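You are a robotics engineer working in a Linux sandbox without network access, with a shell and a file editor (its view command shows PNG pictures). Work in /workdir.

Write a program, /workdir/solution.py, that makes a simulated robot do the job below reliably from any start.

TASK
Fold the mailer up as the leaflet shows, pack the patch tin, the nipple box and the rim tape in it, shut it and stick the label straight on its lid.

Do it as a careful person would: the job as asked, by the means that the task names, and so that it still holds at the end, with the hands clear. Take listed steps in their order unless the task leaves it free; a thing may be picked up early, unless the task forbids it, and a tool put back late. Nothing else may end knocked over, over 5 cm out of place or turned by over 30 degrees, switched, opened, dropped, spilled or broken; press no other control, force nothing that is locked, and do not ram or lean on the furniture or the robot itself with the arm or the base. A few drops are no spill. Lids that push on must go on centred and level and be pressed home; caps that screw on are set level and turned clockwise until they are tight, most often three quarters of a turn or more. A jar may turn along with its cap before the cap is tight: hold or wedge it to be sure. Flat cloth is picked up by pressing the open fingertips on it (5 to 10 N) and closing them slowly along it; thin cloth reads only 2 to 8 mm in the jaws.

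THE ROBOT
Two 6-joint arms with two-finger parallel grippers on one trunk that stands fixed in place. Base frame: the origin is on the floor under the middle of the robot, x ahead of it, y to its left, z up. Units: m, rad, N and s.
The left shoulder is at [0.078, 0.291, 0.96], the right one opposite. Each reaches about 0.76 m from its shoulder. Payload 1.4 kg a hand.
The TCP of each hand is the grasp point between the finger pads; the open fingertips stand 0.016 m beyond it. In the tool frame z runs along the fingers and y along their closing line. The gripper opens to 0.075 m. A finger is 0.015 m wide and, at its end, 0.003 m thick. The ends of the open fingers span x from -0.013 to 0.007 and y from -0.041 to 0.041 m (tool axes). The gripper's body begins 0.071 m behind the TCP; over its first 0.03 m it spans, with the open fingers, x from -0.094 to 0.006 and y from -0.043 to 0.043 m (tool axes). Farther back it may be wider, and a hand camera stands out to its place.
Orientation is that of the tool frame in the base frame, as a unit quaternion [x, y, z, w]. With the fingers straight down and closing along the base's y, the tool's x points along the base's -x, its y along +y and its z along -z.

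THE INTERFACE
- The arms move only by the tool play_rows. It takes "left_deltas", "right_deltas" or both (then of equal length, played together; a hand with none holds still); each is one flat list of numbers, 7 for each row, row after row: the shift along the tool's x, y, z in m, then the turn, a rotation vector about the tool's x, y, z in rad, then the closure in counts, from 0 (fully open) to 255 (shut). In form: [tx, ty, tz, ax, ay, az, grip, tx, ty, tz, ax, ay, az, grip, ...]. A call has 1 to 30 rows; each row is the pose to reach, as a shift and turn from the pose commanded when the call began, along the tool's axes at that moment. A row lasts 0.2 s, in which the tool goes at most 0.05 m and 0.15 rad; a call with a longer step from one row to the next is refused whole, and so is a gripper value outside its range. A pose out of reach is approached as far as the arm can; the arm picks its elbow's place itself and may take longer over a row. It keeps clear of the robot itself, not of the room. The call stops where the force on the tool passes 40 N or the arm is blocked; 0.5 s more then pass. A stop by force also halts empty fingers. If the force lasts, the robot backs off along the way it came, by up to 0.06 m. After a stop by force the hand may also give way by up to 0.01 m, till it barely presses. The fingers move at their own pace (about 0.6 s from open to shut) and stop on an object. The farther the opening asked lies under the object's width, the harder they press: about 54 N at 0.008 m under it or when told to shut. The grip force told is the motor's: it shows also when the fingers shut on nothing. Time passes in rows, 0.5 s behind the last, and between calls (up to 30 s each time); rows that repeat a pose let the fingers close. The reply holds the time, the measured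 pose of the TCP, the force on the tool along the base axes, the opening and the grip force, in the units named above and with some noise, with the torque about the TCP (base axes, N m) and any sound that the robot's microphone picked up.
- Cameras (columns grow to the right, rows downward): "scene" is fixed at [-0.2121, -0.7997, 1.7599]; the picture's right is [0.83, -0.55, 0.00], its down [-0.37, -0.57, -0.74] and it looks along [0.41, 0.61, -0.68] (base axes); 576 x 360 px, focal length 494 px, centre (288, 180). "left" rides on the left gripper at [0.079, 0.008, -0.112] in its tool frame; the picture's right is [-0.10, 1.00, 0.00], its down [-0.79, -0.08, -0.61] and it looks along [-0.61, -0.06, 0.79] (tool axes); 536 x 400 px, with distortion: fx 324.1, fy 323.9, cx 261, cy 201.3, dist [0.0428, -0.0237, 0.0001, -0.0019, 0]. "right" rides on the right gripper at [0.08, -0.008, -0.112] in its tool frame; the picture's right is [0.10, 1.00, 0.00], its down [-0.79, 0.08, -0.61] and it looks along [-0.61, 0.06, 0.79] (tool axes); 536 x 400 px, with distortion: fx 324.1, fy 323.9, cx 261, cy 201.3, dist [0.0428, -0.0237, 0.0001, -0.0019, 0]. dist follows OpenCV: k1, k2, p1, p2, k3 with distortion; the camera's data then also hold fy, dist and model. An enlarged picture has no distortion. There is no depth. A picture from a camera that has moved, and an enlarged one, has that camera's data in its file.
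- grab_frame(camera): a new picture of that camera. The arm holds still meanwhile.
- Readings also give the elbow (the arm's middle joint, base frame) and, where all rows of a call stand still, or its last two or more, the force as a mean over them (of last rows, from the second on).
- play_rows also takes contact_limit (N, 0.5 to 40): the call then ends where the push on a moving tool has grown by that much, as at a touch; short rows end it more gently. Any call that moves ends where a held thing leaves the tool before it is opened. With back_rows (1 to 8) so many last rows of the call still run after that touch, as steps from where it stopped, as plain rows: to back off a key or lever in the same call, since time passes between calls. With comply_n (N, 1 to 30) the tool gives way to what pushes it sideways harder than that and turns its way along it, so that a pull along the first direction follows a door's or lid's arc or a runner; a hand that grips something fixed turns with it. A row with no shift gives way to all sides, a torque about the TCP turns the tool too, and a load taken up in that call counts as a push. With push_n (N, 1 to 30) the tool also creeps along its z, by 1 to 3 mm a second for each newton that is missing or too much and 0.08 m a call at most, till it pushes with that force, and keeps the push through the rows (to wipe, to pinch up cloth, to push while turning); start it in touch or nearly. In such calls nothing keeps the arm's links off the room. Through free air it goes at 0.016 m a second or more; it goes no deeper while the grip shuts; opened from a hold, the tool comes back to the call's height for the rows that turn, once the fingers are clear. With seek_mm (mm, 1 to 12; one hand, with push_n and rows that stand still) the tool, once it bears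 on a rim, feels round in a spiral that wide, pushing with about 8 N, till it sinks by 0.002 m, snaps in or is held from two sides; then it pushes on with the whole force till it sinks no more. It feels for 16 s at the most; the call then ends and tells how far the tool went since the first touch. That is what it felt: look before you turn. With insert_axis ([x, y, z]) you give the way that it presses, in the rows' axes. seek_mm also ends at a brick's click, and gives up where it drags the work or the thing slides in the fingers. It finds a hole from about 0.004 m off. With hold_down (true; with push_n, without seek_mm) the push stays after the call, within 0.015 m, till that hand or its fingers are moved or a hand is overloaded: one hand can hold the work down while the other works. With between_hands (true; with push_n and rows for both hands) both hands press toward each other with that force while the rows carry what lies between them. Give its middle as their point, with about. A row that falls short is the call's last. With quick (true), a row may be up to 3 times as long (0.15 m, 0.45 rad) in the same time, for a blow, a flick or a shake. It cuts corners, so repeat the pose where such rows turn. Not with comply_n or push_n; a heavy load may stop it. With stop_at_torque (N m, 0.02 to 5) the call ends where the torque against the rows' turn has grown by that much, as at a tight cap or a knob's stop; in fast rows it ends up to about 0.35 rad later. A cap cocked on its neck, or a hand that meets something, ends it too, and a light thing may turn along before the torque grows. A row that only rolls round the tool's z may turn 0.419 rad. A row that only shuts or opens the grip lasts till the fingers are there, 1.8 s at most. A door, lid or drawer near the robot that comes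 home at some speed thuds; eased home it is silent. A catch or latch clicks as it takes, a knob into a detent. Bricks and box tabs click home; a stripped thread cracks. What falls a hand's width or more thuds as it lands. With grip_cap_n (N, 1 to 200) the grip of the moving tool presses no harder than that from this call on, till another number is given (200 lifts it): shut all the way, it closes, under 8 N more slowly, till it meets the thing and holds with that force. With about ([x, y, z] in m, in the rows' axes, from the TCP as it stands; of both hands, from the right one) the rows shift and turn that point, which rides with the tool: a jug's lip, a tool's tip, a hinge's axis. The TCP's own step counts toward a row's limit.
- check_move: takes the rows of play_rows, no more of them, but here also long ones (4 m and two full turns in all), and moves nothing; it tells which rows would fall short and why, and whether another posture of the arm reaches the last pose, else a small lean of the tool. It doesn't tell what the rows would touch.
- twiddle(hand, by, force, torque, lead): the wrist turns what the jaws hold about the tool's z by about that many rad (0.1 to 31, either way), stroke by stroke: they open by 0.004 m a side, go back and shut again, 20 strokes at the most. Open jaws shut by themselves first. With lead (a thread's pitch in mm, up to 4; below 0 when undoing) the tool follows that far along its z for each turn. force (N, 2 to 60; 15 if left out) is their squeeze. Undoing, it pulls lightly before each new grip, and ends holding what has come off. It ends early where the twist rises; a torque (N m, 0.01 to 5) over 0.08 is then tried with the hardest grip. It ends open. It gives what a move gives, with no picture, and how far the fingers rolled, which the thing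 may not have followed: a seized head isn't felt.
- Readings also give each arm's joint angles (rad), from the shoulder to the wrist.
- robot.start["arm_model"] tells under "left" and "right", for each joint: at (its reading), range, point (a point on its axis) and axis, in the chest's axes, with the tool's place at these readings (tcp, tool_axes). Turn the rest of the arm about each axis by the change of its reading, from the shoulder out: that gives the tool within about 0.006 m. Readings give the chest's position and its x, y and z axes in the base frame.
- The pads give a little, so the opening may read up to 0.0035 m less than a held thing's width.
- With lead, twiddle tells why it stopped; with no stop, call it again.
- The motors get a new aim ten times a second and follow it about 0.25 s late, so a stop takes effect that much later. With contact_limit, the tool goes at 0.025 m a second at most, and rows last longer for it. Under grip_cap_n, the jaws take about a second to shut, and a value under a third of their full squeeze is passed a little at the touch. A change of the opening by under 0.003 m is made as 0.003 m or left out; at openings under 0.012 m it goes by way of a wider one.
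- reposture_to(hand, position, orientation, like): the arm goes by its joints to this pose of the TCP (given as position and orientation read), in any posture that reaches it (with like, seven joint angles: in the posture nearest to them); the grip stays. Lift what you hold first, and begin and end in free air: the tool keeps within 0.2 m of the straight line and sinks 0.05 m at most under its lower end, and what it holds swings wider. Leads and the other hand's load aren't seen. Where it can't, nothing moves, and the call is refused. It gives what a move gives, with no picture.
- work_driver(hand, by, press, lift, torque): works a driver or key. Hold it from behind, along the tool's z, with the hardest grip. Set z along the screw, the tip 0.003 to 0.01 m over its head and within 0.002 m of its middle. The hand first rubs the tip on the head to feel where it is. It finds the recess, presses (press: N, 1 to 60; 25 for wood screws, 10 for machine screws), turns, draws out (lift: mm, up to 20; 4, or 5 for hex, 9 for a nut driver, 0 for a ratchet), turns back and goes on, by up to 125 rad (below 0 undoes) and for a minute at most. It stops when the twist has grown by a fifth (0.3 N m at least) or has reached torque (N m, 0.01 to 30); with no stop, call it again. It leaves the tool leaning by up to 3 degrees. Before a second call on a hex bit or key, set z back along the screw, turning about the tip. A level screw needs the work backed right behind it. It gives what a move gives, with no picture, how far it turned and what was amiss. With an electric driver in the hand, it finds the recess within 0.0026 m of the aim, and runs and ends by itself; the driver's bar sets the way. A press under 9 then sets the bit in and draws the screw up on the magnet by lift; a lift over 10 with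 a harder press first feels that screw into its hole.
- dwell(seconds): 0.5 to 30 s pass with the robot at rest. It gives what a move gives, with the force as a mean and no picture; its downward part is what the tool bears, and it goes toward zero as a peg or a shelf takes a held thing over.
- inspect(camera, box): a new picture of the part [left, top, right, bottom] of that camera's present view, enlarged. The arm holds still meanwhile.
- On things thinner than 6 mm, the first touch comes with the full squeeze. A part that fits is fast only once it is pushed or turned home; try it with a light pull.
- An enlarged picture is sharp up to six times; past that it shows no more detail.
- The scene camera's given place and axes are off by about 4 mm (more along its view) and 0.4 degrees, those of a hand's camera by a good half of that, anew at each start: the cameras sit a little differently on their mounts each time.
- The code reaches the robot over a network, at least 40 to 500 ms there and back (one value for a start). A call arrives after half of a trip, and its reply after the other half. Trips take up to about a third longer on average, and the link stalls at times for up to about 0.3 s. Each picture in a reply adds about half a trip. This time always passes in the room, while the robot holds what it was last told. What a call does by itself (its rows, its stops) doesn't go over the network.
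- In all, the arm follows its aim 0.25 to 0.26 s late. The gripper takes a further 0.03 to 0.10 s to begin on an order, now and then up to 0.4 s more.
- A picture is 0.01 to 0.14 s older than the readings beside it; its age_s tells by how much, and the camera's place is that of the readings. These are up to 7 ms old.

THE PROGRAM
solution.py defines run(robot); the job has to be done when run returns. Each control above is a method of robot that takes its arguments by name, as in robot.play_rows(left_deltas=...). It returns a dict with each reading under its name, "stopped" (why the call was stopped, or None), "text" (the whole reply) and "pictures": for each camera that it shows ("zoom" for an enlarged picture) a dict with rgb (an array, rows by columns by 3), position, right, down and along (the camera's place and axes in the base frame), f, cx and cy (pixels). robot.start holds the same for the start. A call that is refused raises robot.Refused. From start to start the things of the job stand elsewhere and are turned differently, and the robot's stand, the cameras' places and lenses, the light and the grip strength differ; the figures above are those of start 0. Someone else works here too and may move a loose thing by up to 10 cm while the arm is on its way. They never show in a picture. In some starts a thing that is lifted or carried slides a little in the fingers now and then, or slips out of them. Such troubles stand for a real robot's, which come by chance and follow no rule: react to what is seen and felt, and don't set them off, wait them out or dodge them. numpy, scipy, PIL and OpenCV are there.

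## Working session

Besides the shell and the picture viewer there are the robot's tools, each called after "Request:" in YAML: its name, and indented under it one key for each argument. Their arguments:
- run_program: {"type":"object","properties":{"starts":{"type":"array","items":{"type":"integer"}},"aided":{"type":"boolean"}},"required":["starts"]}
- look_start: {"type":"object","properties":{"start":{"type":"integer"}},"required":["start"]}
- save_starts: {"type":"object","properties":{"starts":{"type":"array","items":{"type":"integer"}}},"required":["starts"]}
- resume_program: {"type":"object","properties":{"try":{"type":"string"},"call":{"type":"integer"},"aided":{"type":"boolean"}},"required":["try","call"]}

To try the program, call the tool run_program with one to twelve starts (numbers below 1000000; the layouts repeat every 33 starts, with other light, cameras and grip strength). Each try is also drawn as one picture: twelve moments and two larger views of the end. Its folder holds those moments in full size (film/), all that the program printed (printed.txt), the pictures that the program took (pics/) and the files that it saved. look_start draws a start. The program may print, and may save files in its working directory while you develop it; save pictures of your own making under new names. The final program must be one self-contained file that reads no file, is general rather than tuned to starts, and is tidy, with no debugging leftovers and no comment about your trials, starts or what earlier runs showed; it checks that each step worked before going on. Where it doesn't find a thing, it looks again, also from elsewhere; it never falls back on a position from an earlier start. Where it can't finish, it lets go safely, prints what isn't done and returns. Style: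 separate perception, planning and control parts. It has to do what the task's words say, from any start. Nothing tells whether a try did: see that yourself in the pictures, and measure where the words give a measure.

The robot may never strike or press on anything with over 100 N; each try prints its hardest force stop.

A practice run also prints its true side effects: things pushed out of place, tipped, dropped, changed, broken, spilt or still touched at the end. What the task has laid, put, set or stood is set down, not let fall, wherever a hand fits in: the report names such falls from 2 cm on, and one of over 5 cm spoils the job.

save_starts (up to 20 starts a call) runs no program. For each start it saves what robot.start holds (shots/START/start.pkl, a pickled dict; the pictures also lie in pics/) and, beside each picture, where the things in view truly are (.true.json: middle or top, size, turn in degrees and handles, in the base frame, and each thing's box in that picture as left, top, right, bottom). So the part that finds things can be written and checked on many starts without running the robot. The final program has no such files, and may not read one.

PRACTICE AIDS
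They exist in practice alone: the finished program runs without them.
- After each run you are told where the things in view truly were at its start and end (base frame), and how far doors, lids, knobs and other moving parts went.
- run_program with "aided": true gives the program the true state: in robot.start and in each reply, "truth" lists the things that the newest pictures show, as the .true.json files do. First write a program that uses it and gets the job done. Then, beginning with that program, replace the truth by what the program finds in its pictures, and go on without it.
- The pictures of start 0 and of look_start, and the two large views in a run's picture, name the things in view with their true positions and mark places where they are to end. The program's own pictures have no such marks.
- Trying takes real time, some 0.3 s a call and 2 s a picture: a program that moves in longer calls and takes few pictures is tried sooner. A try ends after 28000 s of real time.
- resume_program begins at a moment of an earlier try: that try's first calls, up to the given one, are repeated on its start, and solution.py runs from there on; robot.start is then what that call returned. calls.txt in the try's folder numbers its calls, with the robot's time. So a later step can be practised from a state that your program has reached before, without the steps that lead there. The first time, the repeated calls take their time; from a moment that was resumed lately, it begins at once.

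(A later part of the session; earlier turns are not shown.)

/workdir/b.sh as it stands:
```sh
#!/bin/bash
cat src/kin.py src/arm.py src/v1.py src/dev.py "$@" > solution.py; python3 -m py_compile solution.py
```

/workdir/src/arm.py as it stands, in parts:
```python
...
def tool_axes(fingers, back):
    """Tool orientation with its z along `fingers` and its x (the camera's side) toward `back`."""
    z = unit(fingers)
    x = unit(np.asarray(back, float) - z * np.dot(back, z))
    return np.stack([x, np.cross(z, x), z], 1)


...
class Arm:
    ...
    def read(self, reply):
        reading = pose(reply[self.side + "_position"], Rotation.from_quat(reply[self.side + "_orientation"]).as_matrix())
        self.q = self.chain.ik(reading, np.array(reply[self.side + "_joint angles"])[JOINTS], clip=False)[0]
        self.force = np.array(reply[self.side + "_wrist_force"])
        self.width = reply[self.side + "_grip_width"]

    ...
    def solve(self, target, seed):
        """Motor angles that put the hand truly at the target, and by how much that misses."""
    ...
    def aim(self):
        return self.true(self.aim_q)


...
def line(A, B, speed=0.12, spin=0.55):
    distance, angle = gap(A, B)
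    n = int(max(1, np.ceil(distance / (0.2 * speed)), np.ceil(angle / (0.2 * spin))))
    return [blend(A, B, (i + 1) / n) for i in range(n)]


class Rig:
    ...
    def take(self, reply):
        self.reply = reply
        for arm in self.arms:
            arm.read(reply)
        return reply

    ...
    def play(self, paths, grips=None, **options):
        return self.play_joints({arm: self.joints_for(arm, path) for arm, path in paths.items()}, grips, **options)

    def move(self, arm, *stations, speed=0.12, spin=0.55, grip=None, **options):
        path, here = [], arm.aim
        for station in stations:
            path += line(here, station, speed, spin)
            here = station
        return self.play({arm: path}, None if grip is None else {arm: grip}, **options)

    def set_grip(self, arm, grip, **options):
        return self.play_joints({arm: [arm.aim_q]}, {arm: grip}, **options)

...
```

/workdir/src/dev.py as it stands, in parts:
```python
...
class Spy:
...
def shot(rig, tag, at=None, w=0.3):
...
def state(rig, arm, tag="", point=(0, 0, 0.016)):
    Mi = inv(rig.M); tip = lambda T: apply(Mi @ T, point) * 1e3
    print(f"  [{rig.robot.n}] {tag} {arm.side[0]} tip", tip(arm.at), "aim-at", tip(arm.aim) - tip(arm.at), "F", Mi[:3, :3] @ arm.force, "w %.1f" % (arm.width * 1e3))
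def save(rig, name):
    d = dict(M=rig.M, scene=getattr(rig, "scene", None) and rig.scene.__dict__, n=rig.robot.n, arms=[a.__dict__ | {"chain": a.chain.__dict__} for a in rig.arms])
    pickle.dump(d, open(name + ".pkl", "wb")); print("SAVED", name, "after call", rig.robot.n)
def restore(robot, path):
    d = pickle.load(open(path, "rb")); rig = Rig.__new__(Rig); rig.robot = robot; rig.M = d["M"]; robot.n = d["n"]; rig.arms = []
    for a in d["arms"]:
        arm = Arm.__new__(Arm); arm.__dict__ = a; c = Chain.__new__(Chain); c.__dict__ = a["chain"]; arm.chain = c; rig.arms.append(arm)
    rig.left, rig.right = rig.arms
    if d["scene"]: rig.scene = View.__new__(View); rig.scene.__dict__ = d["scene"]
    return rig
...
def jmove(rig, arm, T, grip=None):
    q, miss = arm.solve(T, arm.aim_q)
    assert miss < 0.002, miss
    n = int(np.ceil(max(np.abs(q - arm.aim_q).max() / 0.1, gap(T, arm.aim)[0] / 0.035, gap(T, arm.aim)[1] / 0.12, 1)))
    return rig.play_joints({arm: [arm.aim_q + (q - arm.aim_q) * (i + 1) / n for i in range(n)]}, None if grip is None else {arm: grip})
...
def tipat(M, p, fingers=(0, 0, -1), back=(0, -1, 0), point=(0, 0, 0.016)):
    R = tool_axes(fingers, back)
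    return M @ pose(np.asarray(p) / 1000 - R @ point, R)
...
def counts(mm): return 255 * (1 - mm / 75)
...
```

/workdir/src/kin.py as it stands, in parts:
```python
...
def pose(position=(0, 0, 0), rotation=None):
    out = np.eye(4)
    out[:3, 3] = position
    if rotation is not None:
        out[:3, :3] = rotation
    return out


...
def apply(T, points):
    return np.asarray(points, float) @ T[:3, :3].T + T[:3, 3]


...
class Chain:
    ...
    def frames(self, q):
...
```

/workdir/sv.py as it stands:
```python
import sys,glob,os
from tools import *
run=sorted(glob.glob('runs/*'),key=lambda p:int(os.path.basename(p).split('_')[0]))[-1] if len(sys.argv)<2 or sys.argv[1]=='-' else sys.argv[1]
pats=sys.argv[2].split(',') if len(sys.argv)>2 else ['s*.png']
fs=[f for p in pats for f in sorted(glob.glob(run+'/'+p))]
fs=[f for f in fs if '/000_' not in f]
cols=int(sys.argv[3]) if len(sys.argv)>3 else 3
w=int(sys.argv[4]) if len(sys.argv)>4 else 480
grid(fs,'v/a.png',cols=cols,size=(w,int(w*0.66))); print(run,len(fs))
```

Request:
resume_program:
  try: "runs/015_start3"
  call: 24
  aided: true

```text
start 3: the program ran to its end; ended at 91 s after 35 calls; force stops 0; side effects: post box front is still touched; picture: runs/016_start3/film.png
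truly, at the start (base frame, m): mailer middle [0.408, 0.012, 0.731], turned -91.0 degrees; patch tin middle [0.557, -0.332, 0.742], turned 161.0 degrees; mailer inside top [0.412, 0.012, 0.733], turned -91.0 degrees; nipple box middle [0.583, -0.265, 0.742], turned 152.0 degrees; rim tape middle [0.616, -0.198, 0.742], turned 157.0 degrees; label middle [0.422, 0.416, 0.805], turned -115.0 degrees; mailer left front ear middle [0.318, 0.123, 0.731], turned to -0.0 degrees (shut 90.0, open 0.0); mailer left outer wall middle [0.409, 0.137, 0.731], turned to -0.0 degrees (shut 90.0, open 0.0); mailer front wall middle [0.315, 0.013, 0.731], turned to 0.0 degrees (shut 90.0, open 0.0); mailer left wall top middle [0.41, 0.177, 0.731], turned to 0.0 degrees (shut 90.0, open 0.0); mailer left inner wall middle [0.41, 0.216, 0.731], turned to 0.0 degrees (shut 90.0, open 0.0); mailer left back ear middle [0.501, 0.121, 0.731], turned to 0.0 degrees (shut 90.0, open 0.0); mailer right front ear middle [0.315, -0.097, 0.731], turned to -0.0 degrees (shut 90.0, open 0.0); mailer back wall middle [0.501, 0.011, 0.731], turned to -0.0 degrees (shut 90.0, open 0.0); mailer right outer wall middle [0.406, -0.113, 0.731], turned to -0.0 degrees (shut 90.0, open 0.0); mailer left lid wing middle [0.593, 0.114, 0.731], turned to 0.0 degrees (shut 90.0, open 0.0)
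truly, at the end (base frame, m): mailer middle [0.438, 0.013, 0.737], turned -93.0 degrees; mailer inside top [0.442, 0.013, 0.739], turned -93.0 degrees; label middle [0.422, 0.416, 0.805], turned -115.0 degrees; mailer front wall middle [0.346, 0.017, 0.733], turned to 7.7 degrees (shut 90.0, open 0.0); mailer right front ear middle [0.341, -0.093, 0.733], turned to 0.4 degrees (shut 90.0, open 0.0); mailer right outer wall middle [0.432, -0.112, 0.738], turned to 1.3 degrees (shut 90.0, open 0.0); mailer left front ear middle [0.352, 0.127, 0.733], turned to 0.1 degrees (shut 90.0, open 0.0); mailer left outer wall middle [0.444, 0.138, 0.738], turned to 1.3 degrees (shut 90.0, open 0.0); mailer right inner wall middle [0.428, -0.191, 0.739], turned to -0.0 degrees (shut 90.0, open 0.0); mailer back wall middle [0.531, 0.008, 0.744], turned to -1.8 degrees (shut 90.0, open 0.0); mailer right back ear middle [0.524, -0.102, 0.744], turned to 0.1 degrees (shut 90.0, open 0.0); mailer left wall top middle [0.446, 0.178, 0.738], turned to -0.0 degrees (shut 90.0, open 0.0); mailer left back ear middle [0.535, 0.119, 0.744], turned to 0.0 degrees (shut 90.0, open 0.0); mailer left inner wall middle [0.448, 0.217, 0.739], turned to -0.0 degrees (shut 90.0, open 0.0); rim plug middle [0.317, 0.526, 0.752], turned -90.0 degrees; label feeder middle [0.455, 0.401, 0.767], turned -115.0 degrees
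truly, parts that move: mailer left front ear turns from 90 (shut) to 0 (open) degrees: -0 at the start, -0 to 0.1 on the way, 0.1 at the end; mailer left outer wall turns from 90 (shut) to 0 (open) degrees: -0 at the start, -0 to 1.3 on the way, 1.3 at the end; mailer front wall turns from 90 (shut) to 0 (open) degrees: 0 at the start, 0 to 47.5 on the way, 7.7 at the end; mailer left wall top turns from 90 (shut) to 0 (open) degrees: 0 at the start, 0 to 0 on the way, -0 at the end; mailer left inner wall turns from 90 (shut) to 0 (open) degrees: 0 at the start, 0 to 0 on the way, -0 at the end; mailer left back ear turns from 90 (shut) to 0 (open) degrees: 0 at the start, 0 to 0 on the way, 0 at the end; mailer right front ear turns from 90 (shut) to 0 (open) degrees: -0 at the start, -0 to 0.4 on the way, 0.4 at the end; mailer back wall turns from 90 (shut) to 0 (open) degrees: -0 at the start, -1.8 to -0 on the way, -1.8 at the end
pinch 6.4 0.0714
  [26] th 25 r tip [  28.8 -124.6   29.2] aim-at [ 1.2  3.1 -7. ] F [ 1.3 -2.4  7.9] w 70.6
0.1
[27] th25: FW=2.0 | M=[0.409, 0.012, 0.732] yaw -91.0 tilt 0
[29] open: FW=2.0 | M=[0.409, 0.012, 0.732] yaw -91.0 tilt 0
  [30] back r tip [  32.8 -132.3   -2. ] aim-at [-2.8  4.8 -7. ] F [ 2.5 -5.9 16.8] w 74.6
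[31] back: FW=2.0 | M=[0.409, 0.012, 0.732] yaw -91.0 tilt 0
pinch 7.6 0.0701
  [33] th 30 r tip [  30.2 -121.3   35.5] aim-at [-0.2  2.7 -7.5] F [-3.6  5.2  8.3] w 68.3
0.1
[34] th30: FW=5.6 | M=[0.409, 0.012, 0.732] yaw -91.0 tilt 0
[36] open: FW=5.6 | M=[0.409, 0.012, 0.732] yaw -91.0 tilt 0
  [37] back r tip [  33.1 -132.7   -1.9] aim-at [-3.1  5.2 -7.1] F [-1.9 -2.7 16.6] w 74.6
[38] back: FW=5.6 | M=[0.409, 0.012, 0.732] yaw -91.0 tilt 0
pinch 12.3 0.0675
  [40] th 30 r tip [  30.5 -121.7   35.4] aim-at [-0.5  3.1 -7.4] F [ 1.2 -1.8  8.7] w 67.2
9.5
[41] th30: FW=35.6 | M=[0.41, 0.012, 0.731] yaw -91.0 tilt 0
[43] open: FW=13.5 | M=[0.41, 0.011, 0.732] yaw -91.0 tilt 0
  [44] back r tip [  33.6 -131.2   -3. ] aim-at [-3.6  3.7 -6. ] F [-1.  -3.8 20. ] w 74.1
[45] back: FW=11.3 | M=[0.41, 0.011, 0.732] yaw -91.0 tilt 0
pinch 14.2 0.0576
  [47] th 30 r tip [  29.8 -118.8   37.3] aim-at [ 0.2  0.1 -9.3] F [ 1.2  0.5 15.1] w 57.6
14.0
[48] th30: FW=42.6 | M=[0.416, 0.011, 0.731] yaw -92.0 tilt 0
[50] open: FW=18.4 | M=[0.416, 0.011, 0.732] yaw -92.0 tilt 0
  [51] back r tip [  32.3 -127.9   -2.9] aim-at [-2.3  0.4 -6.1] F [ 2.7 -2.3 15.1] w 74.7
[52] back: FW=13.1 | M=[0.416, 0.011, 0.732] yaw -92.0 tilt 0
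pinch 27.5 0.04
  [54] th 30 r tip [  26.3 -105.7   38.3] aim-at [  3.7 -12.9 -10.3] F [-0.3  3.6 26.8] w 40.0
27.9
[55] th30: FW=47.5 ROW=0.5 | M=[0.438, 0.014, 0.732] yaw -93.0 tilt 0
[57] open: BW=-1.8 FW=7.4 LOW=1.3 ROW=1.4 | M=[0.438, 0.013, 0.739] yaw -93.0 tilt 7
  [58] back r tip [  30.6 -126.5   -2.6] aim-at [-0.6 -1.  -6.4] F [-1.5  1.6 15.2] w 74.9
[59] back: BW=-1.8 FW=7.7 LOW=1.3 ROW=1.3 | M=[0.438, 0.013, 0.737] yaw -93.0 tilt 5
SAVED lifted after call 59
```

```bash
cd /workdir; cat >> src/dev.py <<'EOF'
def sd(a): return np.sin(np.radians(a))
def cd(a): return np.cos(np.radians(a))
def td(a): return np.tan(np.radians(a))
EOF
cat > src/e6.py <<'EOF'

def run(robot):
    robot = Spy(robot); rig = restore(robot, "/workdir/runs/015_start3/pinched.pkl"); M = rig.M; robot.n = 45
    L, R = rig.left, rig.right; R.grip = 0
    outer = (-0.002, 0.0375, 0.016)
    def P(v, z, lean, side=25):
        return tipat(M, (45, v, z), fingers=(-td(side) * cd(lean), sd(lean), -cd(lean)), back=(1, 0, 0), point=outer)
    look = lambda tag: shot(rig, tag, apply(M, [0.0, -0.05, 0.03]), 0.16)
    rig.move(R, pose([-0.003, 0, 0.006]) @ R.aim, pose([-0.012, 0, 0.012]) @ R.aim, P(-150, 30, 20), P(-140, 2, 45))
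    H = lambda v, z: tipat(M, (-55, v, z), fingers=(0.55, -0.25, -0.8), back=(-1, 0, 0))
    jmove(rig, L, H(-25, 60), 255); rig.move(L, H(-25, -6), speed=0.06); state(rig, L, "hold"); look("ready")
    A = lambda th, r=60: P(-56.5 - r * cd(th) - 3 * sd(th), r * sd(th) - 1.5 * cd(th), max(45 - th * 0.4, -5))
    rig.move(R, A(2, 62), speed=0.04); state(rig, R, "under", outer); look("under")
    last = 2
    def to(th, r=60):
        nonlocal last
        rig.move(R, *[A(t, r) for t in np.linspace(last, th, 2 + int(abs(th - last) / 8))[1:]], speed=0.06); last = th
    for top in (60, 90):
        to(top); state(rig, R, f"th {top}", outer); look(f"th{top}")
        to(top - 45); look("free")
    rig.move(L, H(-25, 20), H(45, 20), H(45, -6)); state(rig, L, "hold")
    save(rig, "up")
    for top in (110, 130, 150):
        to(top); state(rig, R, f"th {top}", outer); look(f"th{top}")
        to(top - 60); look("free")
    rig.take(robot.dwell(seconds=20)); look("later")
    save(rig, "lifted")
EOF
./b.sh src/e6.py
```

```text
(no output)
```

Request:
resume_program:
  try: "runs/016_start3"
  call: 45
  aided: true

```text
start 3: the program ran to its end; ended at 135 s after 29 calls; force stops 0; side effects: post box is still touched; picture: runs/017_start3/film.png
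truly, at the start (base frame, m): mailer middle [0.408, 0.012, 0.731], turned -91.0 degrees; patch tin middle [0.557, -0.332, 0.742], turned 161.0 degrees; mailer inside top [0.412, 0.012, 0.733], turned -91.0 degrees; nipple box middle [0.583, -0.265, 0.742], turned 152.0 degrees; rim tape middle [0.616, -0.198, 0.742], turned 157.0 degrees; label middle [0.422, 0.416, 0.805], turned -115.0 degrees; mailer left front ear middle [0.318, 0.123, 0.731], turned to -0.0 degrees (shut 90.0, open 0.0); mailer left outer wall middle [0.409, 0.137, 0.731], turned to -0.0 degrees (shut 90.0, open 0.0); mailer front wall middle [0.315, 0.013, 0.731], turned to 0.0 degrees (shut 90.0, open 0.0); mailer left wall top middle [0.41, 0.177, 0.731], turned to 0.0 degrees (shut 90.0, open 0.0); mailer left inner wall middle [0.41, 0.216, 0.731], turned to 0.0 degrees (shut 90.0, open 0.0); mailer left back ear middle [0.501, 0.121, 0.731], turned to 0.0 degrees (shut 90.0, open 0.0); mailer right front ear middle [0.315, -0.097, 0.731], turned to -0.0 degrees (shut 90.0, open 0.0); mailer back wall middle [0.501, 0.011, 0.731], turned to -0.0 degrees (shut 90.0, open 0.0); mailer right outer wall middle [0.406, -0.113, 0.731], turned to -0.0 degrees (shut 90.0, open 0.0); mailer left lid wing middle [0.593, 0.114, 0.731], turned to 0.0 degrees (shut 90.0, open 0.0)
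truly, at the end (base frame, m): mailer middle [0.416, 0.01, 0.731], turned -87.0 degrees; mailer inside top [0.42, 0.01, 0.733], turned -87.0 degrees; nipple box middle [0.583, -0.265, 0.742], turned 152.0 degrees; rim tape middle [0.616, -0.198, 0.742], turned 157.0 degrees; label middle [0.422, 0.416, 0.805], turned -115.0 degrees; mailer left back ear middle [0.502, 0.124, 0.732], turned to 0.0 degrees (shut 90.0, open 0.0); mailer left outer wall middle [0.41, 0.135, 0.731], turned to 0.0 degrees (shut 90.0, open 0.0); mailer back wall middle [0.509, 0.014, 0.731], turned to 0.0 degrees (shut 90.0, open 0.0); mailer front wall middle [0.324, 0.005, 0.738], turned to 10.5 degrees (shut 90.0, open 0.0); mailer right front ear middle [0.33, -0.105, 0.738], turned to -0.0 degrees (shut 90.0, open 0.0); mailer left wall top middle [0.408, 0.174, 0.732], turned to 0.0 degrees (shut 90.0, open 0.0); mailer right outer wall middle [0.421, -0.115, 0.732], turned to -0.0 degrees (shut 90.0, open 0.0); mailer right wall top middle [0.423, -0.155, 0.731], turned to -0.0 degrees (shut 90.0, open 0.0); mailer left front ear middle [0.319, 0.115, 0.738], turned to -0.0 degrees (shut 90.0, open 0.0); mailer left lid wing middle [0.594, 0.122, 0.732], turned to 0.0 degrees (shut 90.0, open 0.0); mailer left inner wall middle [0.406, 0.214, 0.732], turned to -0.0 degrees (shut 90.0, open 0.0)
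truly, parts that move: mailer left front ear turns from 90 (shut) to 0 (open) degrees: -0 at the start, -0 to -0 on the way, -0 at the end; mailer left outer wall turns from 90 (shut) to 0 (open) degrees: -0 at the start, -0 to 0.1 on the way, 0 at the end; mailer front wall turns from 90 (shut) to 0 (open) degrees: 0 at the start, 0 to 35.6 on the way, 10.5 at the end; mailer left wall top turns from 90 (shut) to 0 (open) degrees: 0 at the start, 0 to 0 on the way, 0 at the end; mailer left inner wall turns from 90 (shut) to 0 (open) degrees: 0 at the start, 0 to 0 on the way, -0 at the end; mailer left back ear turns from 90 (shut) to 0 (open) degrees: 0 at the start, 0 to 0 on the way, 0 at the end; mailer right front ear turns from 90 (shut) to 0 (open) degrees: -0 at the start, -0 to -0 on the way, -0 at the end; mailer back wall turns from 90 (shut) to 0 (open) degrees: -0 at the start, -0 to -0 on the way, 0 at the end
  [48] hold l tip [-54.9 -25.3   1. ] aim-at [-0.1  0.3 -7. ] F [-4.1 -0.1 14.2] w 0.0
[49] ready: FW=11.3 | M=[0.41, 0.011, 0.731] yaw -91.0 tilt 0
  [50] under r tip [  45.6 -120.5    3.2] aim-at [-0.6  2.  -2.6] F [ 0.2 -1.3  2.5] w 74.6
[51] under: FW=11.3 | M=[0.41, 0.011, 0.731] yaw -91.0 tilt 0
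  [52] th 60 r tip [ 45.2 -88.   52.6] aim-at [-0.2 -1.1 -1.4] F [ 1.8 -2.6  0. ] w 74.6
[53] th60: FW=14.0 | M=[0.416, 0.01, 0.731] yaw -87.0 tilt 0
[55] free: FW=10.5 | M=[0.416, 0.01, 0.731] yaw -87.0 tilt 0
  [56] th 90 r tip [ 44.9 -57.8  59.3] aim-at [ 0.1 -1.7  0.7] F [ 2.4 -2.8  1.5] w 74.6
[57] th90: FW=10.5 | M=[0.416, 0.01, 0.731] yaw -87.0 tilt 0
[59] free: FW=10.5 | M=[0.416, 0.01, 0.731] yaw -87.0 tilt 0
  [60] hold l tip [-53.3  44.4   1.8] aim-at [-1.7  0.6 -7.8] F [-0.9  4.9  8.4] w 0.0
SAVED up after call 60
  [61] th 110 r tip [ 44.9 -38.3  57.1] aim-at [ 0.1 -0.5 -0.2] F [ 0.9 -3.4  0.7] w 74.6
[62] th110: FW=10.5 | M=[0.416, 0.01, 0.731] yaw -87.0 tilt 0
[64] free: FW=10.5 | M=[0.416, 0.01, 0.731] yaw -87.0 tilt 0
  [65] th 130 r tip [ 44.4 -19.2  45.6] aim-at [ 0.6 -1.   1.3] F [ 0.6 -3.2  1. ] w 74.6
[66] th130: FW=10.5 | M=[0.416, 0.01, 0.731] yaw -87.0 tilt 0
[68] free: FW=10.5 | M=[0.416, 0.01, 0.731] yaw -87.0 tilt 0
  [69] th 150 r tip [43.8 -5.9 28.2] aim-at [ 1.2 -0.1  3.1] F [ 0.9 -5.1  0.2] w 74.6
[70] th150: FW=10.5 | M=[0.416, 0.01, 0.731] yaw -87.0 tilt 0
[72] free: FW=10.5 | M=[0.416, 0.01, 0.731] yaw -87.0 tilt 0
[74] later: FW=10.5 | M=[0.416, 0.01, 0.731] yaw -87.0 tilt 0
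SAVED lifted after call 74
```

```bash
cd /workdir; python3 sv.py - 's0[1-4]*.png' 2 576
```

```text
runs/017_start3 4
```

View /workdir/v/a.png

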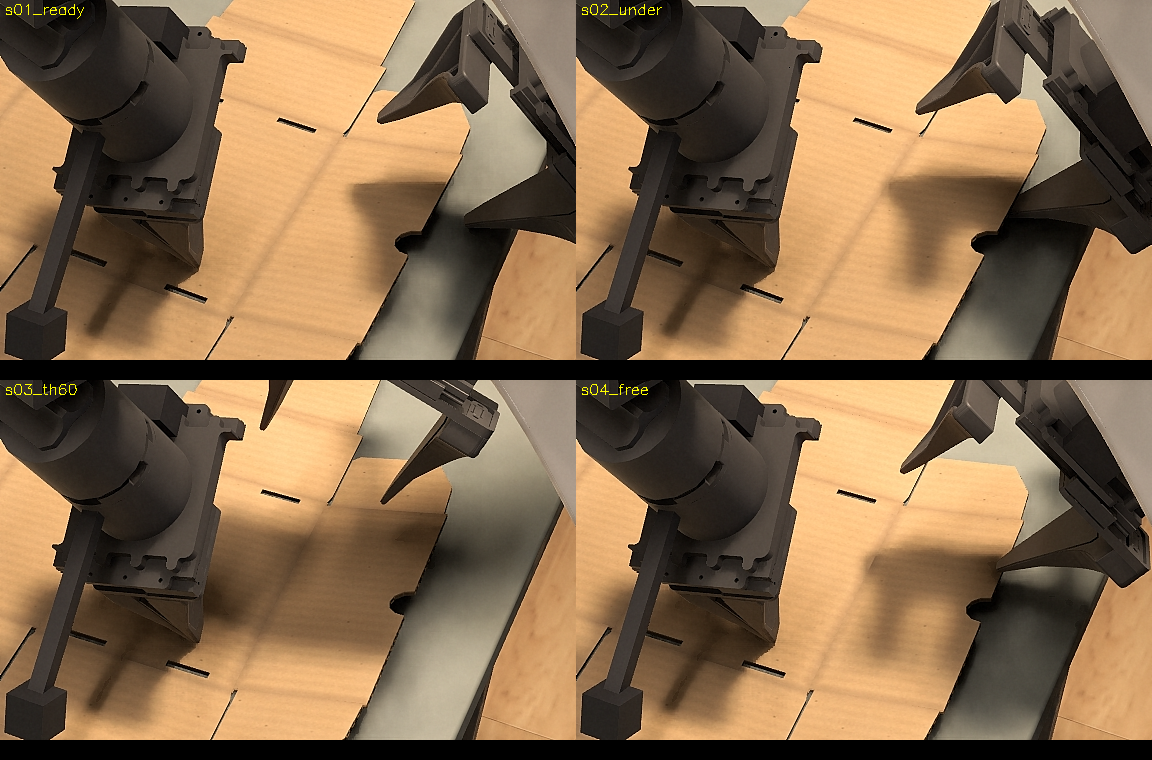

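```bash
cd /workdir; python3 - <<'EOF'
s=open('src/e6.py').read()
s=s.replace("fingers=(0.55, -0.25, -0.8), back=(-1, 0, 0))","fingers=(0.55, 0, -0.8), back=(-1, 0, 0))")
s=s.replace("jmove(rig, L, H(-25, 60), 255); rig.move(L, H(-25, -6), speed=0.06)","jmove(rig, L, H(10, 60), 0); rig.move(L, H(10, -5), speed=0.06)")
s=s.replace("rig.move(L, H(-25, 20), H(45, 20), H(45, -6))","rig.move(L, H(10, 20), H(65, 20), H(65, -5))")
s=s.replace("to(top - 45)","to(top - 40)")
open('src/e6.py','w').write(s)
EOF
./b.sh src/e6.py
```

```text
(no output)
```

Request:
resume_program:
  try: "runs/016_start3"
  call: 45
  aided: true

```text
start 3: the program ran to its end; ended at 135 s after 29 calls; force stops 0; side effects: post box is still touched; post box back is still touched; picture: runs/018_start3/film.png
truly, at the start (base frame, m): mailer middle [0.408, 0.012, 0.731], turned -91.0 degrees; patch tin middle [0.557, -0.332, 0.742], turned 161.0 degrees; mailer inside top [0.412, 0.012, 0.733], turned -91.0 degrees; nipple box middle [0.583, -0.265, 0.742], turned 152.0 degrees; rim tape middle [0.616, -0.198, 0.742], turned 157.0 degrees; label middle [0.422, 0.416, 0.805], turned -115.0 degrees; mailer left front ear middle [0.318, 0.123, 0.731], turned to -0.0 degrees (shut 90.0, open 0.0); mailer left outer wall middle [0.409, 0.137, 0.731], turned to -0.0 degrees (shut 90.0, open 0.0); mailer front wall middle [0.315, 0.013, 0.731], turned to 0.0 degrees (shut 90.0, open 0.0); mailer left wall top middle [0.41, 0.177, 0.731], turned to 0.0 degrees (shut 90.0, open 0.0); mailer left inner wall middle [0.41, 0.216, 0.731], turned to 0.0 degrees (shut 90.0, open 0.0); mailer left back ear middle [0.501, 0.121, 0.731], turned to 0.0 degrees (shut 90.0,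 open 0.0); mailer right front ear middle [0.315, -0.097, 0.731], turned to -0.0 degrees (shut 90.0, open 0.0); mailer back wall middle [0.501, 0.011, 0.731], turned to -0.0 degrees (shut 90.0, open 0.0); mailer right outer wall middle [0.406, -0.113, 0.731], turned to -0.0 degrees (shut 90.0, open 0.0); mailer left lid wing middle [0.593, 0.114, 0.731], turned to 0.0 degrees (shut 90.0, open 0.0)
truly, at the end (base frame, m): mailer middle [0.417, 0.009, 0.732], turned -87.0 degrees; patch tin middle [0.557, -0.332, 0.742], turned 161.0 degrees; mailer inside top [0.421, 0.009, 0.733], turned -87.0 degrees; label middle [0.422, 0.416, 0.805], turned -115.0 degrees; mailer left back ear middle [0.503, 0.123, 0.732], turned to 0.0 degrees (shut 90.0, open 0.0); mailer back wall middle [0.51, 0.013, 0.731], turned to -0.0 degrees (shut 90.0, open 0.0); mailer left outer wall middle [0.411, 0.134, 0.731], turned to 0.0 degrees (shut 90.0, open 0.0); mailer front wall middle [0.325, 0.005, 0.74], turned to 14.0 degrees (shut 90.0, open 0.0); mailer right front ear middle [0.331, -0.105, 0.74], turned to -0.0 degrees (shut 90.0, open 0.0); mailer right outer wall middle [0.422, -0.116, 0.732], turned to -0.0 degrees (shut 90.0, open 0.0); mailer left wall top middle [0.409, 0.174, 0.731], turned to 0.0 degrees (shut 90.0, open 0.0); mailer left lid wing middle [0.596, 0.121, 0.732], turned to 0.0 degrees (shut 90.0, open 0.0); mailer lid middle [0.601, 0.017, 0.731], turned to 0.0 degrees (shut 90.0, open 0.0); mailer right wall top middle [0.424, -0.156, 0.732], turned to -0.0 degrees (shut 90.0, open 0.0); mailer left inner wall middle [0.407, 0.213, 0.732], turned to -0.0 degrees (shut 90.0, open 0.0); mailer left front ear middle [0.321, 0.115, 0.74], turned to -0.0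 degrees (shut 90.0, open 0.0)
truly, parts that move: mailer left front ear turns from 90 (shut) to 0 (open) degrees: -0 at the start, -0 to -0 on the way, -0 at the end; mailer left outer wall turns from 90 (shut) to 0 (open) degrees: -0 at the start, -0 to -0 on the way, 0 at the end; mailer front wall turns from 90 (shut) to 0 (open) degrees: 0 at the start, 0 to 14.2 on the way, 14 at the end; mailer left wall top turns from 90 (shut) to 0 (open) degrees: 0 at the start, 0 to 0 on the way, 0 at the end; mailer left inner wall turns from 90 (shut) to 0 (open) degrees: 0 at the start, 0 to 0 on the way, -0 at the end; mailer left back ear turns from 90 (shut) to 0 (open) degrees: 0 at the start, 0 to 0 on the way, 0 at the end; mailer right front ear turns from 90 (shut) to 0 (open) degrees: -0 at the start, -0 to -0 on the way, -0 at the end; mailer back wall turns from 90 (shut) to 0 (open) degrees: -0 at the start, -0 to -0 on the way, -0 at the end
  [48] hold l tip [-55.2  10.1   1. ] aim-at [ 0.2 -0.1 -6. ] F [-5.2 -1.2 14.8] w 75.0
[49] ready: FW=11.3 | M=[0.41, 0.011, 0.731] yaw -91.0 tilt 0
  [50] under r tip [  45.2 -120.2    2.7] aim-at [-0.2  1.6 -2.1] F [-0.9 -0.2  0.8] w 74.6
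[51] under: FW=11.3 | M=[0.41, 0.011, 0.731] yaw -91.0 tilt 0
  [52] th 60 r tip [ 45.  -87.6  52.5] aim-at [ 0.  -1.5 -1.3] F [ 2.2 -2.9  0.1] w 74.6
[53] th60: FW=14.2 | M=[0.416, 0.009, 0.731] yaw -87.0 tilt 0
[55] free: FW=14.0 | M=[0.416, 0.009, 0.731] yaw -87.0 tilt 0
  [56] th 90 r tip [ 44.5 -58.4  59.4] aim-at [ 0.5 -1.1  0.6] F [ 1.4 -1.8  1.3] w 74.6
[57] th90: FW=14.0 | M=[0.416, 0.009, 0.731] yaw -87.0 tilt 0
[59] free: FW=14.0 | M=[0.416, 0.009, 0.731] yaw -87.0 tilt 0
  [60] hold l tip [-54.3  64.1   1.2] aim-at [-0.7  0.9 -6.2] F [-3.3 -5.3 10.2] w 74.9
SAVED up after call 60
  [61] th 110 r tip [ 44.5 -38.2  56. ] aim-at [ 0.5 -0.6  0.8] F [ 2.  -3.2  0.2] w 74.6
[62] th110: FW=14.0 | M=[0.416, 0.009, 0.732] yaw -87.0 tilt 0
[64] free: FW=14.0 | M=[0.416, 0.009, 0.732] yaw -87.0 tilt 0
  [65] th 130 r tip [ 44.5 -19.   45.2] aim-at [ 0.5 -1.3  1.7] F [ 1.9 -3.6  0.9] w 74.6
[66] th130: FW=14.0 | M=[0.416, 0.009, 0.732] yaw -87.0 tilt 0
[68] free: FW=14.0 | M=[0.416, 0.009, 0.732] yaw -87.0 tilt 0
  [69] th 150 r tip [43.9 -5.5 28. ] aim-at [ 1.1 -0.5  3.3] F [ 2.1 -6.2  0.6] w 74.6
[70] th150: FW=14.0 | M=[0.417, 0.009, 0.732] yaw -87.0 tilt 0
[72] free: FW=14.0 | M=[0.417, 0.009, 0.732] yaw -87.0 tilt 0
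[74] later: FW=14.0 | M=[0.417, 0.009, 0.732] yaw -87.0 tilt 0
SAVED lifted after call 74
```

```bash
cd /workdir; cat > off.py <<'EOF'
import sys
for f in ("kin","arm","v1","dev"): exec(open(f"/workdir/src/{f}.py").read())
class Dummy: n=0
EOF
cat > /tmp/t.py <<'EOF'
exec(open('/workdir/off.py').read())
rig=restore(Dummy(),"/workdir/runs/015_start3/pinched.pkl"); M=rig.M; R=rig.right
def G(th,beta,u=45,r=55,flip=1):
    er=np.array([0,-cd(th),sd(th)]); eh=np.array([-1,0,0.])
    z=-er*cd(beta)+eh*sd(beta); x=flip*(-er*sd(beta)-eh*cd(beta))
    return M@pose((np.array([u,-56.5,-1.5])+r*er)/1000,tool_axes(z,x))
for flip in (1,-1):
  for beta in (0,20,40,60):
    q=R.aim_q; out=[]
    for th in (90,60,30,60,90,120,150):
        q,miss=R.solve(G(th,beta,flip=flip),q); out.append((th,round(miss*1e3), np.round(q,1).tolist()))
    print(flip,beta,*out[2:],sep='\n   ')
print(R.chain.limits.round(2).tolist()); print(R.chain.frames(R.aim_q)[1]*1e3, R.aim[:3,3]*1e3)
EOF
python3 /tmp/t.py
```

```text
1
   0
   (30, 0, [1.3, 0.8, 2.2, -0.3, 2.6, -0.4])
   (60, 0, [1.1, 0.6, 2.0, 0.2, 2.0, -0.5])
   (90, 0, [0.8, 0.8, 1.6, 0.8, 1.6, -0.7])
   (120, 21, [0.7, 1.4, 0.5, 1.5, 1.2, -0.9])
   (150, 152, [0.6, 1.5, 0.5, 1.5, 1.1, -1.2])
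1
   20
   (30, 0, [1.3, 0.8, 2.5, -1.1, 2.3, -0.8])
   (60, 0, [1.0, 0.4, 2.4, -0.3, 1.8, -0.7])
   (90, 0, [0.7, 0.6, 1.9, 0.4, 1.3, -0.7])
   (120, 0, [0.6, 1.1, 1.1, 1.2, 1.0, -0.9])
   (150, 165, [0.5, 1.7, 0.1, 1.5, 0.8, -1.2])
1
   40
   (30, 55, [1.1, 1.0, 2.7, -1.5, 1.9, -1.0])
   (60, 0, [0.9, 0.4, 2.6, -0.8, 1.5, -0.8])
   (90, 0, [0.6, 0.5, 2.2, -0.0, 1.0, -0.8])
   (120, 0, [0.5, 0.9, 1.5, 0.8, 0.7, -0.9])
   (150, 68, [0.4, 1.6, 0.5, 1.5, 0.5, -1.1])
1
   60
   (30, 144, [0.9, 1.3, 2.7, -1.5, 1.4, -1.1])
   (60, 0, [0.7, 0.6, 2.7, -1.3, 1.0, -0.8])
   (90, 0, [0.5, 0.5, 2.4, -0.5, 0.7, -0.7])
   (120, 0, [0.4, 0.8, 1.8, 0.2, 0.5, -0.7])
   (150, 0, [0.3, 1.3, 1.1, 1.2, 0.3, -0.9])
-1
   0
   (30, 331, [1.2, 0.7, 2.6, -0.7, 2.5, -2.0])
   (60, 349, [0.9, 0.4, 2.4, -0.0, 2.0, -2.0])
   (90, 388, [0.7, 0.6, 1.9, 0.6, 1.6, -2.0])
   (120, 433, [0.5, 1.1, 1.1, 1.4, 1.3, -2.0])
   (150, 520, [0.4, 1.9, 0.1, 1.5, 1.2, -2.0])
-1
   20
   (30, 416, [1.0, 1.0, 2.8, -1.5, 2.1, -2.0])
   (60, 393, [0.8, 0.4, 2.6, -0.6, 1.7, -2.0])
   (90, 408, [0.6, 0.5, 2.2, 0.2, 1.3, -2.0])
   (120, 440, [0.4, 0.9, 1.5, 1.0, 1.0, -2.0])
   (150, 501, [0.4, 1.8, 0.1, 1.5, 0.9, -2.0])
-1
   40
   (30, 454, [0.8, 1.3, 2.7, -1.5, 1.6, -2.0])
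   (60, 418, [0.6, 0.7, 2.7, -1.1, 1.3, -2.0])
   (90, 414, [0.4, 0.6, 2.3, -0.2, 1.0, -2.0])
   (120, 434, [0.3, 0.9, 1.8, 0.6, 0.7, -2.0])
   (150, 475, [0.3, 1.4, 1.0, 1.5, 0.6, -2.0])
-1
   60
   (30, 465, [0.5, 1.4, 2.6, -1.5, 1.0, -2.0])
   (60, 419, [0.4, 1.0, 2.6, -1.4, 0.8, -2.0])
   (90, 393, [0.4, 0.8, 2.4, -0.7, 0.6, -2.0])
   (120, 392, [0.3, 0.9, 2.0, 0.1, 0.5, -2.0])
   (150, 431, [0.3, 1.2, 1.5, 1.0, 0.3, -2.0])
[[-2.58, 3.02], [-1.54, 2.06], [0.03, 3.05], [-1.54, 1.54], [0.03, 3.11], [-2.06, 2.06]]
[[  60.2 -300.   919. ]
 [  72.8 -284.4  959.9]
 [ 178.1 -153.3 1163.3]
 [ 291.9  -11.7  988.2]
 [ 325.9   30.6  924.3]
 [ 304.3    8.   881.5]] [310.7 -19.3 740.9]
```

```bash
cd /workdir; cat > src/e6.py <<'EOF'

def run(robot):
    robot = Spy(robot); rig = restore(robot, "/workdir/runs/015_start3/pinched.pkl"); M = rig.M; robot.n = 45
    L, R = rig.left, rig.right; R.grip = 0
    def G(th, beta=20, u=45, r=66, n=0):
        er = np.array([0, -cd(th), sd(th)]); eh = np.array([-1, 0, 0.]); en = np.array([0, sd(th), cd(th)])
        z = -er * cd(beta) + eh * sd(beta); x = -er * sd(beta) - eh * cd(beta)
        return M @ pose((np.array([u, -56.5, -1.5]) + r * er + n * en) / 1000, tool_axes(z, x))
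    look = lambda tag: shot(rig, tag, apply(M, [0.0, -0.05, 0.03]), 0.16)
    rig.move(R, pose([-0.003, 0, 0.006]) @ R.aim, pose([-0.012, 0, 0.012]) @ R.aim, G(30, r=105, n=-14), grip=None)
    rig.set_grip(R, counts(24))
    rig.move(R, G(30, r=100, n=-14), G(30, r=68, n=-14), speed=0.05); state(rig, R, "fork", (0, 0.012, 0.016)); look("fork")
    rig.play({R: line(R.aim, G(30, r=68), 0.02)}, {R: np.linspace(counts(24), 255, 5)[1:]}, grip_cap_n=20); rig.set_grip(R, 255)
    print(R.width, rig.reply["right_grasp_force"]); look("gripped")
    save(rig, "gripped")
    last = 30
    def to(th, r=68):
        nonlocal last
        rig.move(R, *[G(t, r=r) for t in np.linspace(last, th, 2 + int(abs(th - last) / 6))[1:]], speed=0.06); last = th
    for top in (70, 90, 110, 128):
        to(top); state(rig, R, f"th {top}"); look(f"th{top}")
        to(top - 28); rig.set_grip(R, counts(40)); look("free")
        if top in (90, 128): rig.take(robot.dwell(seconds=20)); look("later")
        if top < 128: rig.set_grip(R, 255)
    save(rig, "lifted")
EOF
./b.sh src/e6.py
```

```text
(no output)
```

Request:
resume_program:
  try: "runs/016_start3"
  call: 45
  aided: true

```text
start 3: the program crashed; ended at 131 s after 27 calls; force stops 1, the hardest at 66 N; side effects: none; picture: runs/019_start3/film.png
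truly, at the start (base frame, m): mailer middle [0.408, 0.012, 0.731], turned -91.0 degrees; patch tin middle [0.557, -0.332, 0.742], turned 161.0 degrees; mailer inside top [0.412, 0.012, 0.733], turned -91.0 degrees; nipple box middle [0.583, -0.265, 0.742], turned 152.0 degrees; rim tape middle [0.616, -0.198, 0.742], turned 157.0 degrees; label middle [0.422, 0.416, 0.805], turned -115.0 degrees; mailer left front ear middle [0.318, 0.123, 0.731], turned to -0.0 degrees (shut 90.0, open 0.0); mailer left outer wall middle [0.409, 0.137, 0.731], turned to -0.0 degrees (shut 90.0, open 0.0); mailer front wall middle [0.315, 0.013, 0.731], turned to 0.0 degrees (shut 90.0, open 0.0); mailer left wall top middle [0.41, 0.177, 0.731], turned to 0.0 degrees (shut 90.0, open 0.0); mailer left inner wall middle [0.41, 0.216, 0.731], turned to 0.0 degrees (shut 90.0, open 0.0); mailer left back ear middle [0.501, 0.121, 0.731], turned to 0.0 degrees (shut 90.0, open 0.0); mailer right front ear middle [0.315, -0.097, 0.731], turned to -0.0 degrees (shut 90.0, open 0.0); mailer back wall middle [0.501, 0.011, 0.731], turned to -0.0 degrees (shut 90.0, open 0.0); mailer right outer wall middle [0.406, -0.113, 0.731], turned to -0.0 degrees (shut 90.0, open 0.0); mailer left lid wing middle [0.593, 0.114, 0.731], turned to 0.0 degrees (shut 90.0, open 0.0)
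truly, at the end (base frame, m): mailer middle [0.444, 0.017, 0.732], turned -92.0 degrees; mailer inside top [0.448, 0.017, 0.733], turned -92.0 degrees; label middle [0.422, 0.416, 0.805], turned -115.0 degrees; mailer front wall middle [0.353, 0.019, 0.741], turned to 14.7 degrees (shut 90.0, open 0.0); mailer right front ear middle [0.351, -0.091, 0.74], turned to -0.0 degrees (shut 90.0, open 0.0); mailer right outer wall middle [0.441, -0.108, 0.732], turned to 0.0 degrees (shut 90.0, open 0.0); mailer right wall top middle [0.44, -0.148, 0.732], turned to -0.0 degrees (shut 90.0, open 0.0); mailer left front ear middle [0.357, 0.129, 0.74], turned to -0.0 degrees (shut 90.0, open 0.0); mailer right inner wall middle [0.439, -0.187, 0.732], turned to 0.0 degrees (shut 90.0, open 0.0); mailer back wall middle [0.537, 0.014, 0.732], turned to -0.0 degrees (shut 90.0, open 0.0); mailer left outer wall middle [0.447, 0.142, 0.732], turned to -0.0 degrees (shut 90.0, open 0.0); mailer right back ear middle [0.533, -0.096, 0.732], turned to 0.0 degrees (shut 90.0, open 0.0); mailer left wall top middle [0.448, 0.181, 0.732], turned to -0.0 degrees (shut 90.0, open 0.0); mailer left back ear middle [0.539, 0.124, 0.732], turned to 0.0 degrees (shut 90.0, open 0.0); mailer left inner wall middle [0.449, 0.221, 0.732], turned to 0.0 degrees (shut 90.0, open 0.0); rim plug middle [0.317, 0.526, 0.752], turned -90.0 degrees
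truly, parts that move: mailer left front ear turns from 90 (shut) to 0 (open) degrees: -0 at the start, -0 to -0 on the way, -0 at the end; mailer left outer wall turns from 90 (shut) to 0 (open) degrees: -0 at the start, -0 to -0 on the way, -0 at the end; mailer front wall turns from 90 (shut) to 0 (open) degrees: 0 at the start, 0 to 17.5 on the way, 14.7 at the end; mailer left wall top turns from 90 (shut) to 0 (open) degrees: 0 at the start, 0 to 0 on the way, -0 at the end; mailer left inner wall turns from 90 (shut) to 0 (open) degrees: 0 at the start, 0 to 0 on the way, 0 at the end; mailer left back ear turns from 90 (shut) to 0 (open) degrees: 0 at the start, 0 to 0 on the way, 0 at the end; mailer right front ear turns from 90 (shut) to 0 (open) degrees: -0 at the start, -0 to -0 on the way, -0 at the end; mailer back wall turns from 90 (shut) to 0 (open) degrees: -0 at the start, -0 to -0 on the way, -0 at the end
ip [ 34.4 -88.2  23.3] aim-at [0. 0. 0.] F [ 0.7 -0.1  0.2] w 0.0
[54] th70: FW=14.7 | M=[0.444, 0.017, 0.732] yaw -92.0 tilt 0
  [55] TEXT stops so far: 1, the hardest at 66 N
  [56] TEXT stops so far: 1, the hardest at 66 N
[57] free: FW=14.7 | M=[0.444, 0.017, 0.732] yaw -92.0 tilt 0
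  [58] TEXT stops so far: 1, the hardest at 66 N
  [59] TEXT stops so far: 1, the hardest at 66 N
  [59] th 90 r tip [ 39.6 -55.7  51.4] aim-at [-0.1 -0.8  0.1] F [ 2.3 -2.6  0.3] w 0.0
[60] th90: FW=14.7 | M=[0.444, 0.017, 0.732] yaw -92.0 tilt 0
  [61] TEXT stops so far: 1, the hardest at 66 N
  [62] TEXT stops so far: 1, the hardest at 66 N
[63] free: FW=14.7 | M=[0.444, 0.017, 0.732] yaw -92.0 tilt 0
  [64] TEXT stops so far: 1, the hardest at 66 N
[65] later: FW=14.7 | M=[0.444, 0.017, 0.732] yaw -92.0 tilt 0
  [66] TEXT stops so far: 1, the hardest at 66 N
  [67] TEXT stops so far: 1, the hardest at 66 N
  [67] th 110 r tip [ 39.3 -39.1  49. ] aim-at [ 0.2  0.7 -0.8] F [ 1.3 -4.   0. ] w 0.0
[68] th110: FW=14.7 | M=[0.444, 0.017, 0.732] yaw -92.0 tilt 0
  [69] TEXT stops so far: 1, the hardest at 66 N
  [70] TEXT stops so far: 1, the hardest at 66 N
[71] free: FW=14.7 | M=[0.444, 0.017, 0.732] yaw -92.0 tilt 0
  [72] TEXT stops so far: 1, the hardest at 66 N
Traceback (most recent call last):
  File "solution.py", line 480, in run
    to(top); state(rig, R, f"th {top}"); look(f"th{top}")
    ~~^^^^^
  File "solution.py", line 478, in to
    rig.move(R, *[G(t, r=r) for t in np.linspace(last, th, 2 + int(abs(th - last) / 6))[1:]], speed=0.06); last = th
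    ~~~~~~~~^^^^^^^^^^^^^^^^^^^^^^^^^^^^^^^^^^^^^^^^^^^^^^^^^^^^^^^^^^^^^^^^^^^^^^^^^^^^^^^^^^^^^^^^^^^^^
  File "solution.py", line 241, in move
    return self.play({arm: path}, None if grip is None else {arm: grip}, **options)
           ~~~~~~~~~^^^^^^^^^^^^^^^^^^^^^^^^^^^^^^^^^^^^^^^^^^^^^^^^^^^^^^^^^^^^^^^
  File "solution.py", line 234, in play
    return self.play_joints({arm: self.joints_for(arm, path) for arm, path in paths.items()}, grips, **options)
                                  ~~~~~~~~~~~~~~~^^^^^^^^^^^
  File "solution.py", line 210, in joints_for
    raise Trouble(f"the {arm.side} hand cannot reach {np.round(T[:3, 3], 3)}")
<run_path>.Trouble: the right hand cannot reach [ 0.4 -0.   0.8]
```

```bash
cd /workdir; head -20 runs/019_start3/printed.txt | cut -c1-250; python3 sv.py - 's0[1-2]*.png,film/0[1-4]*' 2 576; ls runs/019_start3/film
```

```text
  [46] TEXT right hand out of reach, approached as far as the arm can: row 9 (row 9: the arm would meet the robot's body; short by 0.009 m and 0.14 rad)
  [48] stopped: stopped in row 5 (right hand): the force on the tool passed its limit at 66 N (the readings are from after the stop); the commanded pose is now the measured one
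  [48] TEXT stops so far: 1, the hardest at 66 N
  [48] fork r tip [  40.3 -126.6    1.1] aim-at [0. 0. 0.] F [-0.9 -1.7  4.4] w 24.0
[49] fork: FW=11.3 | M=[0.41, 0.011, 0.732] yaw -91.0 tilt 0
  [50] TEXT right hand out of reach, approached as far as the arm can: row 2 (row 2: the arm would meet the robot's body; short by 0.004 m and 0.14 rad)
  [50] TEXT stops so far: 1, the hardest at 66 N
  [51] TEXT stops so far: 1, the hardest at 66 N
0.0098 22.6
[52] gripped: FW=17.5 | M=[0.416, 0.012, 0.731] yaw -92.0 tilt 0
SAVED gripped after call 52
  [53] stopped: stopped in row 6 (right hand): the held thing left the tool; the commanded pose is now the measured one
  [53] TEXT stops so far: 1, the hardest at 66 N
  [53] th 70 r tip [ 34.4 -88.2  23.3] aim-at [0. 0. 0.] F [ 0.7 -0.1  0.2] w 0.0
[54] th70: FW=14.7 | M=[0.444, 0.017, 0.732] yaw -92.0 tilt 0
  [55] TEXT stops so far: 1, the hardest at 66 N
  [56] TEXT stops so far: 1, the hardest at 66 N
[57] free: FW=14.7 | M=[0.444, 0.017, 0.732] yaw -92.0 tilt 0
  [58] TEXT stops so far: 1, the hardest at 66 N
  [59] TEXT stops so far: 1, the hardest at 66 N
runs/019_start3 6
00_70s.png
01_77s.png
02_77s.png
03_82s.png
04_90s.png
05_96s.png
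06_96s.png
07_117s.png
08_124s.png
09_131s.png
10_131s.png
11_131s.png
```

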